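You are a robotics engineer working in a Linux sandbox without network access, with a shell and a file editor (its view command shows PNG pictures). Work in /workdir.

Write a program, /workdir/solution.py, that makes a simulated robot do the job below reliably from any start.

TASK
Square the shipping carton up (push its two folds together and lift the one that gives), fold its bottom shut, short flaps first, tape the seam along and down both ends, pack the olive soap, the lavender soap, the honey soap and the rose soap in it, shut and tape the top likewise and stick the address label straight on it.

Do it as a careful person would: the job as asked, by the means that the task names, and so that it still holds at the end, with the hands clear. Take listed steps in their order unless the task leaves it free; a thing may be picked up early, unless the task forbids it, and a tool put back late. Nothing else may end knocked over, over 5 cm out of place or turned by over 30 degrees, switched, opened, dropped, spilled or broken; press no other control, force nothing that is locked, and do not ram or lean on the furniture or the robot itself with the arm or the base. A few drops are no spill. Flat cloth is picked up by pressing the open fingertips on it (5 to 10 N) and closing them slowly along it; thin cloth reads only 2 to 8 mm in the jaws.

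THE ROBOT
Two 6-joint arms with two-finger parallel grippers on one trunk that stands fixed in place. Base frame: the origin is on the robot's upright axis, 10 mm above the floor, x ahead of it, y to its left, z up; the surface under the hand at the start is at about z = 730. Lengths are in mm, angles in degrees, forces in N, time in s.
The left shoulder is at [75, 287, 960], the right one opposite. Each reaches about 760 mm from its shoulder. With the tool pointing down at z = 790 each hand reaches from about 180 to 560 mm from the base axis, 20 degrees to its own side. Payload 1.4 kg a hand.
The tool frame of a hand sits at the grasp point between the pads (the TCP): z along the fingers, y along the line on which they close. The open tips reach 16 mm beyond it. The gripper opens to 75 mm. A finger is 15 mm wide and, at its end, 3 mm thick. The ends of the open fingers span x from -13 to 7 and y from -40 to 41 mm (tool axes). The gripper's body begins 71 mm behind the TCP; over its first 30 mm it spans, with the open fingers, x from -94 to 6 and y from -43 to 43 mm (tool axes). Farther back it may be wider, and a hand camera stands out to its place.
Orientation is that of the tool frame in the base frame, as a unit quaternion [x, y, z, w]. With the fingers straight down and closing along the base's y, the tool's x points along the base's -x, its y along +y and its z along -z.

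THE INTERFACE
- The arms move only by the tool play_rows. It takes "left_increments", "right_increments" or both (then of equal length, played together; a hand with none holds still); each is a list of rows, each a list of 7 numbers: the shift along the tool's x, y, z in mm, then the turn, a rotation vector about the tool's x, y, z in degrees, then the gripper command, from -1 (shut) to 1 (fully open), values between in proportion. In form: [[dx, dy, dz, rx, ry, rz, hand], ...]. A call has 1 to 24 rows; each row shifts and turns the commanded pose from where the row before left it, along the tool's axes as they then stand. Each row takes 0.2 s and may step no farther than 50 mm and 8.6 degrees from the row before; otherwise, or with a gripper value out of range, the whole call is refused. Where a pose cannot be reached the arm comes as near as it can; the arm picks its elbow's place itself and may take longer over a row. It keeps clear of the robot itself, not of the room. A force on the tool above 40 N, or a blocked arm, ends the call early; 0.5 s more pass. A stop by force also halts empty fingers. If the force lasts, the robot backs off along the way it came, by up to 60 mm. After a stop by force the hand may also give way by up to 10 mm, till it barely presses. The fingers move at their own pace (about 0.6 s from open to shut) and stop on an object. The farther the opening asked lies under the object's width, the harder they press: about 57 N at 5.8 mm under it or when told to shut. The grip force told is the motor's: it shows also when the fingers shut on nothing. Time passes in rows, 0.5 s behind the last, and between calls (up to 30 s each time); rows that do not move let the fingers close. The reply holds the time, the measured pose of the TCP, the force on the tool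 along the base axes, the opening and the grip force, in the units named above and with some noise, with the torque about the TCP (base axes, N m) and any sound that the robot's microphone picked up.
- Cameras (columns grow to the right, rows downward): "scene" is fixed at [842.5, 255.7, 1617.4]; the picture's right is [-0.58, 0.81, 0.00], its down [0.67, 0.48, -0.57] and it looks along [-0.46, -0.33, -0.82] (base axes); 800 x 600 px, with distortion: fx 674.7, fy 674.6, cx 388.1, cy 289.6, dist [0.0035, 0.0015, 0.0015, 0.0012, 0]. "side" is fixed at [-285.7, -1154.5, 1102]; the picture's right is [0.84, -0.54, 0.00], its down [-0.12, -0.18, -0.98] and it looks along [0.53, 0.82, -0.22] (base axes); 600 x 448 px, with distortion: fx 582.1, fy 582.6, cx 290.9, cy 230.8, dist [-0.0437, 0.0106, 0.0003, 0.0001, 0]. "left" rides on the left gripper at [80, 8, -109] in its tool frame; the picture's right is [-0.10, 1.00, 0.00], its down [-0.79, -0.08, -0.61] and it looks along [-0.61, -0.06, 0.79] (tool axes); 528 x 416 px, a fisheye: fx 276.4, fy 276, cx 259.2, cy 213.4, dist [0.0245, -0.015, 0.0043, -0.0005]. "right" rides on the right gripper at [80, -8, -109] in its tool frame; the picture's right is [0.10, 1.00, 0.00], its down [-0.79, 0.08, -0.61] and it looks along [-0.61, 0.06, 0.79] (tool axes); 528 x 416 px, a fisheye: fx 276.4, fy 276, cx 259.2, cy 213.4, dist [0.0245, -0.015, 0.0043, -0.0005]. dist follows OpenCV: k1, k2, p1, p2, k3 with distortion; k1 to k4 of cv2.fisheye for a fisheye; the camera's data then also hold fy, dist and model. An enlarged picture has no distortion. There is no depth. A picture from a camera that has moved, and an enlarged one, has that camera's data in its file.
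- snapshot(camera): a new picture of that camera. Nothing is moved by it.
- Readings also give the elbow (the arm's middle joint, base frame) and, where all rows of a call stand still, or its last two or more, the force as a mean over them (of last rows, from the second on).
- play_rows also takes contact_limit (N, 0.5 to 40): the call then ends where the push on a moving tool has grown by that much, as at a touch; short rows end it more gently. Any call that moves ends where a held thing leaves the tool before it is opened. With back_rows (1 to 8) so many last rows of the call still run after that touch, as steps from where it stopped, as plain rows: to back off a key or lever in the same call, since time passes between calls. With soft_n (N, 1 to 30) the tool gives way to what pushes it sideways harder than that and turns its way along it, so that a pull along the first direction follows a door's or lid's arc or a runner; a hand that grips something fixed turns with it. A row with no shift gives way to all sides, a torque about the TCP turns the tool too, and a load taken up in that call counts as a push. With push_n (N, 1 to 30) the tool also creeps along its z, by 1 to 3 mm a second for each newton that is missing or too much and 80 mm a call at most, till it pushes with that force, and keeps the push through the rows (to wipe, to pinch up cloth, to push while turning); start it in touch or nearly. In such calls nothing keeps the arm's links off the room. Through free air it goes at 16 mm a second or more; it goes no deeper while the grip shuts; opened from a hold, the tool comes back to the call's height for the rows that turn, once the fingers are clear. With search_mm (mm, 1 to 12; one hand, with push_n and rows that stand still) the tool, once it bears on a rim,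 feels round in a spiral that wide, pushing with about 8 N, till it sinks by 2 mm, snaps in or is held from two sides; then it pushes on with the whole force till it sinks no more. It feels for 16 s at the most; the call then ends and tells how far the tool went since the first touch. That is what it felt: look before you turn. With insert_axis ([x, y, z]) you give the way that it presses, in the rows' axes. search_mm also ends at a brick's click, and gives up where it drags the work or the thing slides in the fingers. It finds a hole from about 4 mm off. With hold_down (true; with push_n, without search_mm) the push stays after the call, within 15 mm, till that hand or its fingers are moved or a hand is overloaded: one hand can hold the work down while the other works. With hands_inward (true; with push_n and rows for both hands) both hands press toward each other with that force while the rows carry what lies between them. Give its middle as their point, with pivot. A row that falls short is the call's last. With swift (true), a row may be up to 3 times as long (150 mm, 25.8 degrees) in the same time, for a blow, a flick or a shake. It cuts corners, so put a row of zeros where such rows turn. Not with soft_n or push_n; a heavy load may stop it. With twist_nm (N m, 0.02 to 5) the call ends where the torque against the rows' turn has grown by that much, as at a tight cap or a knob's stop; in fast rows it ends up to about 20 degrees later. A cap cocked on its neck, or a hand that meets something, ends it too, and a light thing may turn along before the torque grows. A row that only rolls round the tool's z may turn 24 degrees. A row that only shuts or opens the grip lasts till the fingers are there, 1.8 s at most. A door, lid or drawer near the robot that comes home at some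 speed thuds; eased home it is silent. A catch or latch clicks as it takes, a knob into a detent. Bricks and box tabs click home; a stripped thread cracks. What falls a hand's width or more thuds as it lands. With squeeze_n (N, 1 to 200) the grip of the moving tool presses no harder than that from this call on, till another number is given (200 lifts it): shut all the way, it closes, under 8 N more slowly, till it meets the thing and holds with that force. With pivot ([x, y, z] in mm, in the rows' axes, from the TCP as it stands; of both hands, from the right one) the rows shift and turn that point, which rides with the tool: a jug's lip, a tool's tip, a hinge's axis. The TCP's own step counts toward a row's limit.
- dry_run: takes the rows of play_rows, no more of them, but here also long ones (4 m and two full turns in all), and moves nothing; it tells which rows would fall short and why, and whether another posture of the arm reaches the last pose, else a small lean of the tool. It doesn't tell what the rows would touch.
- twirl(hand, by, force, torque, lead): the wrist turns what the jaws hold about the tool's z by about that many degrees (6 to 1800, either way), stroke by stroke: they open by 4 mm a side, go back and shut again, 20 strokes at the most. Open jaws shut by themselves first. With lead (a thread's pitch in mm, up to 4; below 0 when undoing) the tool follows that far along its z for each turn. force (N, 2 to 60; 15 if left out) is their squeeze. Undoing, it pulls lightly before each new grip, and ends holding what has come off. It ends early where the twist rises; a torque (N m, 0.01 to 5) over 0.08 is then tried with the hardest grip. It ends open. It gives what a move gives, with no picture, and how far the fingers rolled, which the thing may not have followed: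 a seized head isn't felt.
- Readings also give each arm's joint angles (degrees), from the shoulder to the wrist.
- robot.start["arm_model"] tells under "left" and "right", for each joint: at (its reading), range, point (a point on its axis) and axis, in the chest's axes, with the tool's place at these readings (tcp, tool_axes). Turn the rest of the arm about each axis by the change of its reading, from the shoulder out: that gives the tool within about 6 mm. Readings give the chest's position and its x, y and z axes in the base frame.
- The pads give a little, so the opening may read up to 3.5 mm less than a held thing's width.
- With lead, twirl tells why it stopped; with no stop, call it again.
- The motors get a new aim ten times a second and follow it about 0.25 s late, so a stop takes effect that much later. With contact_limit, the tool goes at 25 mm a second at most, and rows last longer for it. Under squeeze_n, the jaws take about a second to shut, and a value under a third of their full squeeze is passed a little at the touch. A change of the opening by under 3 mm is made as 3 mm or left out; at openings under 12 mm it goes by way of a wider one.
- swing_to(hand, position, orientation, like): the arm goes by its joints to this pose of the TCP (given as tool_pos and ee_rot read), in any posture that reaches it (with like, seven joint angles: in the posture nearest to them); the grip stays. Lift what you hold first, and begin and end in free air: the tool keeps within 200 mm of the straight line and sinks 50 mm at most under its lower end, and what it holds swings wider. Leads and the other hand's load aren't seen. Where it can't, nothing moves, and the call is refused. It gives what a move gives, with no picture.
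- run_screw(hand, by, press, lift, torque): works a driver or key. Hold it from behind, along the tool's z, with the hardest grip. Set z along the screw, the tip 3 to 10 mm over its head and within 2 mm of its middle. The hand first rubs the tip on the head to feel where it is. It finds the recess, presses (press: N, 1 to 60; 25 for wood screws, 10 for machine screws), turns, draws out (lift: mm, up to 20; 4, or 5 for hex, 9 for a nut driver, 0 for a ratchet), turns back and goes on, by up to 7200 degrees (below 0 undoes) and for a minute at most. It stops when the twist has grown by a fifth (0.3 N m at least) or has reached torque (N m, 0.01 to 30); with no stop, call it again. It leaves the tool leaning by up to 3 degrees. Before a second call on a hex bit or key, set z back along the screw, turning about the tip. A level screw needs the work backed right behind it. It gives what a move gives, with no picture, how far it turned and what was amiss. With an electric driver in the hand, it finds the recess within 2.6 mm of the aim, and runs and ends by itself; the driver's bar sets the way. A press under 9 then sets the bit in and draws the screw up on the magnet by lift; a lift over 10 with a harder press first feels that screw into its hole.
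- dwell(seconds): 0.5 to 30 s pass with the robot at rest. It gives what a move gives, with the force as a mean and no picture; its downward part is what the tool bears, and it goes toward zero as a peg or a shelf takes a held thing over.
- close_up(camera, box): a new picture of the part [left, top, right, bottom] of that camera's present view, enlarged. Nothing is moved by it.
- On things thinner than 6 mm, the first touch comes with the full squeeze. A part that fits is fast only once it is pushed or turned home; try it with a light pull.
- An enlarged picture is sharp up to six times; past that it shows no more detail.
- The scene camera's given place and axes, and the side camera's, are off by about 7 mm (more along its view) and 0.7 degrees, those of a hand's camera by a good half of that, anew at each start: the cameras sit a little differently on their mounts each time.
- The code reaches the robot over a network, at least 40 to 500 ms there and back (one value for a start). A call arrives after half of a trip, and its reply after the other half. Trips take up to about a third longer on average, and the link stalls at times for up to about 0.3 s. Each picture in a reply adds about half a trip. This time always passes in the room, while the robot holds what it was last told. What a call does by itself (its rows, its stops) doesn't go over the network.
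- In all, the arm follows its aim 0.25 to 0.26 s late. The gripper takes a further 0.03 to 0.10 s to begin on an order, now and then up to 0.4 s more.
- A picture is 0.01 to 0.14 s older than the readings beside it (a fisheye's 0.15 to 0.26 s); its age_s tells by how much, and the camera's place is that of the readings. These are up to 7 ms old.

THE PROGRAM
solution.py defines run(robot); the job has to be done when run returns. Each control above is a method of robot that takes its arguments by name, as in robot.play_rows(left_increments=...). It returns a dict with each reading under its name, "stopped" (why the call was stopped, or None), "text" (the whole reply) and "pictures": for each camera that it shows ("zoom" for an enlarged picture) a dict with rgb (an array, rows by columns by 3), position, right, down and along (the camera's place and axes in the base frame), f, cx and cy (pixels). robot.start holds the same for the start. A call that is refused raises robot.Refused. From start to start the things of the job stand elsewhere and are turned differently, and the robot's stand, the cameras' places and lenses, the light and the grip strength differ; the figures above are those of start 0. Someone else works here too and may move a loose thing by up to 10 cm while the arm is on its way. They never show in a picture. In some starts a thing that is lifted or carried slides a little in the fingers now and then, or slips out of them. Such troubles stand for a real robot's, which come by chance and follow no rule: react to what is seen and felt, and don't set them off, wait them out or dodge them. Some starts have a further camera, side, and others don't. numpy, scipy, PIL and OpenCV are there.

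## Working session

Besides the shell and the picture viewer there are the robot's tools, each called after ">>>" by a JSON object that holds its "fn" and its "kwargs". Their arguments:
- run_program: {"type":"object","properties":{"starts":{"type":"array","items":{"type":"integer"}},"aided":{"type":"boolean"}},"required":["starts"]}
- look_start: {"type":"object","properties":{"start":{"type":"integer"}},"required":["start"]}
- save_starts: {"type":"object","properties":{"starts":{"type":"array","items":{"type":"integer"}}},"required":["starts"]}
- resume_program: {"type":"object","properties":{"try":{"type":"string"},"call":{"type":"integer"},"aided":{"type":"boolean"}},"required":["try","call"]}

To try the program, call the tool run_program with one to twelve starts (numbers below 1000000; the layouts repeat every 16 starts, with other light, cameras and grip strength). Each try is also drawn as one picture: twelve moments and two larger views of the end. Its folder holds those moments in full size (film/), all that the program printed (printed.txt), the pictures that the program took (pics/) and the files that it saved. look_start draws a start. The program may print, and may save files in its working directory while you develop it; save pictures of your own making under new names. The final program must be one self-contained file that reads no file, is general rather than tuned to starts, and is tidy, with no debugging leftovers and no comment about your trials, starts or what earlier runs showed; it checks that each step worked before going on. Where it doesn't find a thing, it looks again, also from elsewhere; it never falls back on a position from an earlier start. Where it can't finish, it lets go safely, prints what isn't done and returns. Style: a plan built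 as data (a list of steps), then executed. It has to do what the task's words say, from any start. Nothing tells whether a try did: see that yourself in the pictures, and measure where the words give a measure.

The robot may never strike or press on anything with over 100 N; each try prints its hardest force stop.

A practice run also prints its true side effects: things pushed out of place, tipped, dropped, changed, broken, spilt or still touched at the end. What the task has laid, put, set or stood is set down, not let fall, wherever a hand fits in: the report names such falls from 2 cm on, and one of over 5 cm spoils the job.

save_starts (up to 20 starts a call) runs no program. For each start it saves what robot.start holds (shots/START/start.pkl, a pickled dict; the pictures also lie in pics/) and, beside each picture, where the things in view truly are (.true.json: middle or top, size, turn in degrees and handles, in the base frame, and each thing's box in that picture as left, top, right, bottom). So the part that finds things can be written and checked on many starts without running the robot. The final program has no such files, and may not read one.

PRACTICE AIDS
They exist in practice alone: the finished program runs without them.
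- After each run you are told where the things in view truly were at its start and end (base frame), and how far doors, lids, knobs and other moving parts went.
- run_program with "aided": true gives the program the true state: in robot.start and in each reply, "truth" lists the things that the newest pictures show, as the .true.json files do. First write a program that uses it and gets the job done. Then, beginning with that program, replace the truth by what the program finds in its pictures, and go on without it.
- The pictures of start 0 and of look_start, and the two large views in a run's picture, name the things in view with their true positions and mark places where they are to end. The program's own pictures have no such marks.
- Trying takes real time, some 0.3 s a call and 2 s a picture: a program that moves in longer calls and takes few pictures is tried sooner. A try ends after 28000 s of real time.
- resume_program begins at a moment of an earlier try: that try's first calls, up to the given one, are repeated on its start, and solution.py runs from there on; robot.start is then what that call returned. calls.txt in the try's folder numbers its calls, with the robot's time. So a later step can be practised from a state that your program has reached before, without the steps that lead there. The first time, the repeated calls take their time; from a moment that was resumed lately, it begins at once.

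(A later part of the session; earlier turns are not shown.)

View /workdir/dev/m.png

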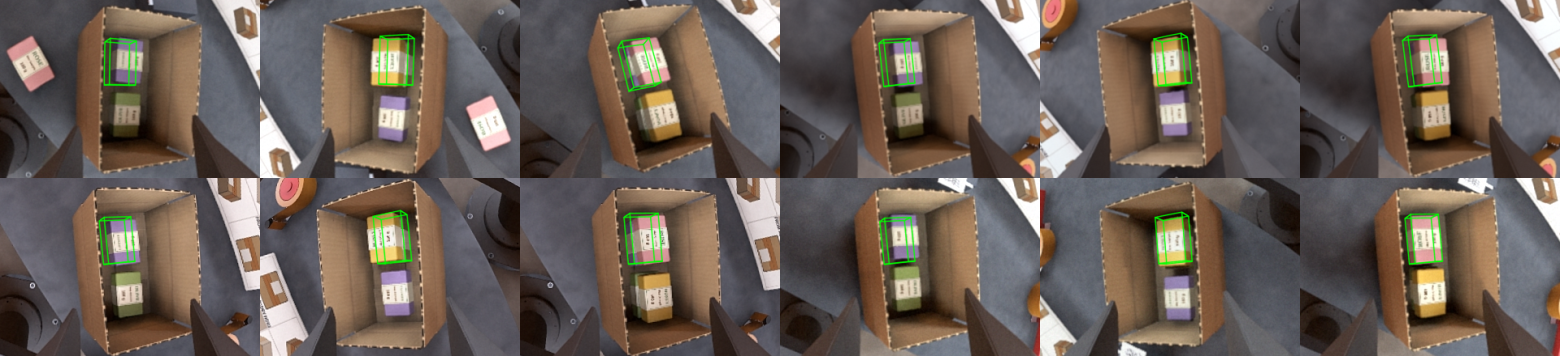

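```bash
cd /workdir && ls -la . src dev | head -100 && wc -l src/*
```

```text
.:
total 188
drwxr-xr-x 10 agent agent   4096 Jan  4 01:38 .
drwxr-xr-x 22 root  root    4096 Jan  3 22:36 ..
drwxr-xr-x  2 agent agent   4096 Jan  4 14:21 __pycache__
drwxr-xr-x  3 agent agent   4096 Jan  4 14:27 dev
drwxr-xr-x  4 agent agent   4096 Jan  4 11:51 old
drwxr-xr-x  2 agent agent   4096 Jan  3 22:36 pics
drwxr-xr-x 96 agent agent   4096 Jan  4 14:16 runs
drwxr-xr-x 18 agent agent   4096 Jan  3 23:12 shots
-rw-r--r--  1 agent agent 137526 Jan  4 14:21 solution.py
drwxr-xr-x  2 agent agent   4096 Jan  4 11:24 src
drwxr-xr-x  3 agent agent   4096 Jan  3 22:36 start0

dev:
total 15216
drwxr-xr-x  3 agent agent    4096 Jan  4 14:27 .
drwxr-xr-x 10 agent agent    4096 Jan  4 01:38 ..
-rw-r--r--  1 agent agent     384 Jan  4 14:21 addscenes.py
-rw-r--r--  1 agent agent 2439122 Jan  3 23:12 all0.png
-rw-r--r--  1 agent agent 2404385 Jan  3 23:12 all1.png
-rw-r--r--  1 agent agent    4282 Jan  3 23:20 ba.py
-rw-r--r--  1 agent agent    1342 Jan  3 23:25 ba2.py
-rw-r--r--  1 agent agent 4522621 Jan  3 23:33 ba3.pkl
-rw-r--r--  1 agent agent    2702 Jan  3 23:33 ba3.py
-rw-r--r--  1 agent agent    1803 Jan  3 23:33 ba4.py
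-rw-r--r--  1 agent agent 3486310 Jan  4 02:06 ba5.pkl
-rw-r--r--  1 agent agent    2521 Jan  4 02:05 ba5.py
-rw-r--r--  1 agent agent    2541 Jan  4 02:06 ba6.py
-rw-r--r--  1 agent agent    4033 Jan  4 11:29 base.py
-rwxr-xr-x  1 agent agent     377 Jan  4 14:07 brief.sh
-rw-r--r--  1 agent agent    3316 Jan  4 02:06 design.py
-rw-r--r--  1 agent agent     745 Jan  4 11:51 ed.py
-rw-r--r--  1 agent agent      67 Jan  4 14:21 exp.py
-rw-r--r--  1 agent agent    2557 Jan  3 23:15 exp1.py
-rw-r--r--  1 agent agent    1081 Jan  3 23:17 exp2.py
-rw-r--r--  1 agent agent    2320 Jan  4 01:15 exp_close.py
-rw-r--r--  1 agent agent    1107 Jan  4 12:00 exp_dry.py
-rw-r--r--  1 agent agent    1311 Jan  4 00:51 exp_long.py
-rw-r--r--  1 agent agent     434 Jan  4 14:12 exp_peek.py
-rw-r--r--  1 agent agent    2283 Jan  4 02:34 f.py
-rw-r--r--  1 agent agent    2750 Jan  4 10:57 fake.py
-rw-r--r--  1 agent agent     375 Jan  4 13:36 fake_more.py
-rwxr-xr-x  1 agent agent     166 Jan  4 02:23 fakes.sh
-rw-r--r--  1 agent agent    1255 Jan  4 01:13 help.py
-rw-r--r--  1 agent agent    1054 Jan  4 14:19 k.py
-rwxr-xr-x  1 agent agent     291 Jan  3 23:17 last.sh
-rw-r--r--  1 agent agent  129412 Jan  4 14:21 lib.py
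-rwxr-xr-x  1 agent agent     426 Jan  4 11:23 logs.sh
-rw-r--r--  1 agent agent  899619 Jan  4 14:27 m.png
-rw-r--r--  1 agent agent 1182336 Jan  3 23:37 m2.png
-rw-r--r--  1 agent agent  293714 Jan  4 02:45 map.png
-rw-r--r--  1 agent agent     932 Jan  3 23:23 map.py
-rwxr-xr-x  1 agent agent     174 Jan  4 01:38 mk.sh
-rw-r--r--  1 agent agent     594 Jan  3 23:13 mont.py
drwxr-xr-x  2 agent agent    4096 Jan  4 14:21 scenes
-rw-r--r--  1 agent agent    1717 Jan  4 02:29 scenes.py
-rw-r--r--  1 agent agent    4014 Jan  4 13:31 stand.py
-rw-r--r--  1 agent agent     381 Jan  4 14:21 t.py
-rw-r--r--  1 agent agent    1689 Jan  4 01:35 t1.py
-rw-r--r--  1 agent agent     638 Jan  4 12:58 t10.py
-rw-r--r--  1 agent agent     849 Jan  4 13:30 t11.py
-rw-r--r--  1 agent agent     520 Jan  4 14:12 t12.py
-rw-r--r--  1 agent agent    1139 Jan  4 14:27 t13.py
-rw-r--r--  1 agent agent    1636 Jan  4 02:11 t2.py
-rw-r--r--  1 agent agent    1540 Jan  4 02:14 t3.py
-rw-r--r--  1 agent agent    1651 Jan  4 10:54 t4.py
-rw-r--r--  1 agent agent    1632 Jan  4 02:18 t5.py
-rw-r--r--  1 agent agent     341 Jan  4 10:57 t6.py
-rw-r--r--  1 agent agent     325 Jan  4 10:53 t7.py
-rw-r--r--  1 agent agent    1084 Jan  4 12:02 t8.py
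-rw-r--r--  1 agent agent     408 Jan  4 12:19 t9.py
-rw-r--r--  1 agent agent    3605 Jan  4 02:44 u.py

src:
total 172
drwxr-xr-x  2 agent agent  4096 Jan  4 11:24 .
drwxr-xr-x 10 agent agent  4096 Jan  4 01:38 ..
-rw-r--r--  1 agent agent  6418 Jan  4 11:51 a_kin.py
-rw-r--r--  1 agent agent  8867 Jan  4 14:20 ab_room.py
-rw-r--r--  1 agent agent 11169 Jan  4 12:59 b_rig.py
-rw-r--r--  1 agent agent 10995 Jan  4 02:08 c_cal.py
-rw-r--r--  1 agent agent 12413 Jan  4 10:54 d_see.py
-rw-r--r--  1 agent agent  5824 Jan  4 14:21 dd_things.py
-rw-r--r--  1 agent agent  4967 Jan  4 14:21 de_carton.py
-rw-r--r--  1 agent agent  8292 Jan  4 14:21 e_job.py
-rw-r--r--  1 agent agent  8454 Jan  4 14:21 eb_square.py
-rw-r--r--  1 agent agent  9811 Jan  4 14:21 f_flaps.py
-rw-r--r--  1 agent agent 10220 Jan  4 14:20 g_tape.py
-rw-r--r--  1 agent agent  4665 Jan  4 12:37 h_turn.py
-rw-r--r--  1 agent agent  7877 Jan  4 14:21 i_soap.py
-rw-r--r--  1 agent agent  7159 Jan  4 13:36 j_label.py
-rw-r--r--  1 agent agent  9065 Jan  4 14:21 k_site.py
-rw-r--r--  1 agent agent  3216 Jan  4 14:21 z_plan.py
   208 src/a_kin.py
   169 src/ab_room.py
   248 src/b_rig.py
   210 src/c_cal.py
   248 src/d_see.py
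   120 src/dd_things.py
   100 src/de_carton.py
   146 src/e_job.py
   168 src/eb_square.py
   205 src/f_flaps.py
   216 src/g_tape.py
    95 src/h_turn.py
   169 src/i_soap.py
   147 src/j_label.py
   180 src/k_site.py
    84 src/z_plan.py
  2713 total
```

```bash
cd /workdir && cat src/i_soap.py src/z_plan.py
```

```text
# ---------------------------------------------------------------- the soaps

SOAPS = tuple(SOAP_HUES)
SOAP_OUTLINE = np.array([(x, y, 16) for x in (-44, 0, 44) for y in (-26.5, 0, 26.5)])
SOAP_BALLS = np.array([(x, y, 16, 17) for x in (-30, 0, 30) for y in (-12, 12)])
BERTHS = [shift(0, 0, z) @ turn(Z, way) @ shift(54, 0, 0) for z in (8, 41) for way in (0, 180)]  # two piles of two
HALF_TURNS = np.array([HERE, turn(Z, 180)])
CANTS = vec(0, -8, 8, -15, 15)
PITCHES = (0, -15, -30, -45, 15)


def soap_grasp(pitch, along=0, height=25):
    return pose((along, 0, height), rotv(Y * -pitch) @ axes(-Z, -Y))


PACK_GRASP = soap_grasp(19, -13, 28)


def canted(grasp, cants=CANTS):
    return np.array([turn(X, cant, (0, 0, 20)) @ grasp for cant in cants])


def grasp_marks(room, side, soaps, grasp):
    """A grasp from either end and with the jaws level or a little canted, and a mark for each at each of some soaps."""
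    grasps = (HALF_TURNS[:, None] @ canted(grasp)).reshape(-1, 4, 4)
    low = (np.reshape(soaps, (-1, 1, 4, 4)) @ grasps).reshape(-1, 4, 4)
    marks = room.ease(side, np.stack([shift(0, 0, 60) @ low, low], 1), 68).reshape(-1, len(grasps))
    return grasps, np.where(marks < 2, -99, marks - np.tile(np.abs(CANTS), 2) / 2)


def topple_soap(job, side, name):
    """Tip a soap that stands on its side between the fingers onto its face, toward where there is more room."""
    rig, soap = job.rig, job.scene[name]

    def space_at(way):
        outline = apply(soap @ shift(0, 50 * way), SOAP_OUTLINE)
        return min(distance(outline, rig.solids(name)).min(), job.scene.inland(outline).min())

    way = max((1, -1), key=space_at)
    rig.grip({side: 75})
    rig.move({side: [pose(way * y * soap[:3, 1] + z * Z) @ rig[side].goal for y, z in ((0, 30), (19, 30), (66, 44), (66, 80))]}, speed=50)
    job.scene.note(name, soap @ shift(0, 45 * way))


def take_soap(job, side, name, grasp, level_grasp):
    rig, hand = job.rig, job.rig[side]
    job.free(OTHER[side])
    job.hover(side, name, grasp, 68)
    rig.move({side: job.scene[name] @ grasp}, speed=80)
    rig.grip({side: 0}, squeeze=35)
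    if 27 < hand.width < 44:
        topple_soap(job, side, name)
        raise Trouble(f"the {name} soap stood on its side")
    check(48 < hand.width < 62, f"the {name} soap is not in the fingers")
    job.scene.forget(name)
    hand.take(name, inv(level_grasp), 1.6, (0, 0, 16), SOAP_BALLS)
    rig.move({side: shift(0, 0, 50) @ hand.goal}, speed=100)


def leave_soap(job, side, low, above):
    rig, hand = job.rig, job.rig[side]
    rig.travel(side, shift(0, 0, above) @ low)
    check(hand.width > 45, f"the {hand.holds} soap has slipped from the fingers")
    rig.move({side: shift(0, 0, 20) @ low}, speed=110)
    rig.move({side: low}, speed=40)
    DEV(job, 'leave', (), low[:3, 3], 400)
    hand.release()
    rig.grip({side: 62})
    rig.move({side: shift(0, 0, above) @ low}, speed=120)


def put_soap_back(job, side):
    rig, name = job.rig, job.rig[side].holds
    grasps, marks = grasp_marks(Room(rig.table, rig.solids(name)), side, job.scene[name], inv(rig[side].held))
    leave_soap(job, side, shift(0, 0, 1.5) @ job.scene[name] @ grasps[marks.argmax()], 50)
    job.scene.note(name, job.scene[name])


def free_spots(job, name, zones=(), slack=0):
    """Places within the left hand's reach where a soap has room, outside some zones; the nearest come first."""
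    rig = job.rig
    middles = grid(np.arange(200, 700, 20), np.arange(-450, 560, 20), rig.table).reshape(-1, 3)
    spots = np.array([pose(p, R) for R in (rotv(Z * yaw) for yaw in range(-90, 90, 20)) for p in middles])
    spots = spots[from_base("left", spots) < 620]
    outlines = carried(spots, SOAP_OUTLINE)
    spots = spots[(distance(outlines, rig.solids(name)).min(1) > max(25 - slack, 14))
                  & (distance(outlines, zones).min(1) > 12 - 1.3 * slack) & (job.scene.inland(outlines).min(1) > max(25 - slack, 14))]
    return spots[np.argsort(np.linalg.norm((spots - job.scene[name])[:, :2, 3], axis=1))[:900]]


def within_reach(job, side, name):
    room = Room(job.rig.table, job.rig.solids(name))
    return any(grasp_marks(room, side, job.scene[name], soap_grasp(pitch))[1].max() > -50 for pitch in PITCHES)


def shift_way(job, name, spots, worth):
    """The hand, its pitch and grasps, and the best of some places that it can bring a soap to; None if there is none."""
    rig, most, best = job.rig, -np.inf, None
    room = Room(rig.table, rig.solids(name))
    for side, pitch in product(SIDES, PITCHES):
        grasps, first = grasp_marks(room, side, job.scene[name], soap_grasp(pitch))
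        order = np.argsort(-worth)
        order = order[inverse(side, spots[order, None] @ grasps[::len(CANTS)])[1].max(1) > 8][:80]
        if first.max() < -50 or not len(order):
            continue
        marks = grasp_marks(room, side, spots[order], soap_grasp(pitch))[1]
        marks = np.where(marks < -50, -np.inf, marks + first.max() + worth[order, None] - abs(pitch) / 15)
        if marks.max() > most:
            k, way = np.unravel_index(marks.argmax(), marks.shape)
            most, best = marks.max(), (side, pitch, grasps[first.argmax()], grasps[way], spots[order[k]])
    return best


def shift_soap(job, name, side, pitch, take, put, spot):
    log('  shift', name, side[0], '->', I(spot[:2, 3]), pitch)
    take_soap(job, side, name, take, soap_grasp(pitch))
    leave_soap(job, side, shift(0, 0, 1.5) @ spot @ put, 50)
    job.scene.note(name, spot)


def left_marks(job, name, spots, grasp):
    return grasp_marks(Room(job.rig.table, job.rig.solids(name)), "left", spots, grasp)[1].max(1, initial=-99)


def fetch_soap(job, name, grasp):
    """Lay a soap where the left hand can take it with some grasp."""
    spots = free_spots(job, name)
    marks = left_marks(job, name, spots, grasp)
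    way = shift_way(job, name, spots[marks > 8], (marks - np.linspace(0, 5, len(spots)))[marks > 8])
    check(way, f"no hand can move the {name} soap")
    shift_soap(job, name, *way)


PACKINGS = np.array(list(product((19, 14, 24), range(-20, 21, 4), range(-12, 13, 4))))  # pitch, cant, off the middle
PACK_POSES = np.array([[shift(0, y, 1.5 + 22 * abs(sn(cant))) @ berth @ canted(soap_grasp(pitch, -13, 28), [cant])[0]
                        for pitch, cant, y in PACKINGS] for berth in BERTHS])


def berth_pose(rig, box, k, least=-8):
    """The grasp with which a soap is set down in the carton, and the tool's pose then."""
    low = box @ PACK_POSES[k]
    sides = wall_solids(box, RIM_UPRIGHT) + carton_solids(box, RIM_UPRIGHT, (-4, -4, -4, -4))[1:]
    marks = Room(rig.table, rig.solids("carton", *SOAPS) + sides).ease("left", np.stack([shift(0, 0, 130) @ low, low], 1), 62)
    best = (marks - np.abs(PACKINGS - (19, 0, 0)) @ (0.1, 0.5, 0.33)).argmax()
    if least < 0: log('  berth', I(PACKINGS[best]), round(marks[best]))
    check(marks[best] > least, "no hand has a clear way to the carton's floor")
    return soap_grasp(PACKINGS[best, 0], -13, 28), low[best]


def pack(job, count):
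    """Pack the next soap: the first on the list, unless that one could not be taken."""
    rig, scene = job.rig, job.scene
    if len(job.packed) >= count:
        return
    left = [name for name in SOAPS if name not in job.packed]
    name = left[max(0, job.attempt - 2) % len(left)]
    job.see(name)
    room = Room(rig.table, rig.solids(name))
    grasp, low = berth_pose(rig, job.box, len(job.packed))
    if grasp_marks(room, "left", scene[name], grasp)[1].max() < 3:
        fetch_soap(job, name, grasp)
    grasps, marks = grasp_marks(room, "left", scene[name], grasp)
    check(marks.max() > -50, f"no hand can take the {name} soap")
    take_soap(job, "left", name, grasps[marks.argmax()], grasp)
    leave_soap(job, "left", low, rig.table + 220 - low[2, 3])
    job.packed.append(name)
    job.see_carton(["left"])


# ---------------------------------------------------------------- the plan

def shutting(end):
    return [(f"fold the first short {end} flap", fold_short, 0), (f"fold the second short {end} flap", fold_short, 2),
            (f"fold the long {end} flaps", fold_long), (f"tape the {end}", tape)]


PLAN = [
    ("find the things", look_round),
    ("choose where to work", choose_sites),
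    ("move the soaps out of the way", make_room),
    ("look at the flat carton", Job.see_carton),
    ("slide the flat carton within reach", drag_flat),
    ("square the carton up", square_up),
    ("stand the carton bottom up", stand_up),
    ("bring the carton before the hands", tow_box, "work"),
    *shutting("bottom"),
    ("roll the carton onto its side", roll_box),
    ("stand the carton on its bottom", right_box),
    ("bring the carton near the soaps", tow_box, "pack"),
    *[(f"pack soap {count} of 4", pack, count) for count in (1, 2, 3, 4)],
    ("bring the carton back before the hands", tow_box, "work"),
    *shutting("top"),
    ("put the tape gun back", return_gun),
    ("stick the label on", stick_label),
    ("smooth the label down", smooth_label),
]
TRIES = 6


def withdraw(job, side):
    """Stop pressing or pinching, and draw a hand back from whatever it is near."""
    rig, hand = job.rig, job.rig[side]
    if hand.holds and hand.width < 15:
        lost = hand.pose @ hand.held
        job.scene.note(hand.holds, pose((*lost[:2, 3], rig.table), rotv(Z * heading(lost[:3, 0]))))
        hand.release()
    rig.ease_off(side)
    if not hand.holds and hand.opening < hand.width - 1:
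        rig.grip({side: min(hand.width + 25, 75)})
    if Room(rig.table, rig.solids()).clearance(side, inverse(side, hand.pose)[0], hand.width, hand.load) < 20:
        rig.move({side: [shift(0, 0, up) @ hand.goal @ shift(0, 0, -30) for up in (10, 70)]}, speed=60)


def put_down(job, side):
    if job.rig[side].holds == "gun":
        put_gun_down(job)
    elif job.rig[side].holds:
        put_soap_back(job, side)


def let_go(job):
    """Leave everything standing by itself, with both hands up and away."""
    sides = sorted(SIDES, key=lambda side: bool(job.rig[side].holds))
    for do, side in [(withdraw, side) for side in sides] + [(do, side) for side in sides for do in (put_down, Job.free)]:
        with suppress(Trouble, job.rig.robot.Refused):
            do(job, side)


def carry_out(job, what, do, *arguments):
    """Try a step until it has worked, looking afresh after each mishap; tells whether it has."""
    for job.attempt in range(TRIES):
        try:
            if job.attempt and job.lying is not None:
                job.see_carton(worked=[0, 1, 2, 3] * (job.rim != RIM_SIDE))
            do(job, *arguments)
            return True
        except Exception as mishap:
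            print(f"Could not {what}: {mishap}")
            DEV_MISHAP(job, mishap)
            let_go(job)
    return False


def run(robot):
    job = Job(robot)
    for k, planned in enumerate(PLAN):
        if not carry_out(job, *planned):
            print("Not done:", "; ".join(what for what, *_ in PLAN[k:]))
            return
    let_go(job)
    print("The carton is packed, taped and labelled.")
```

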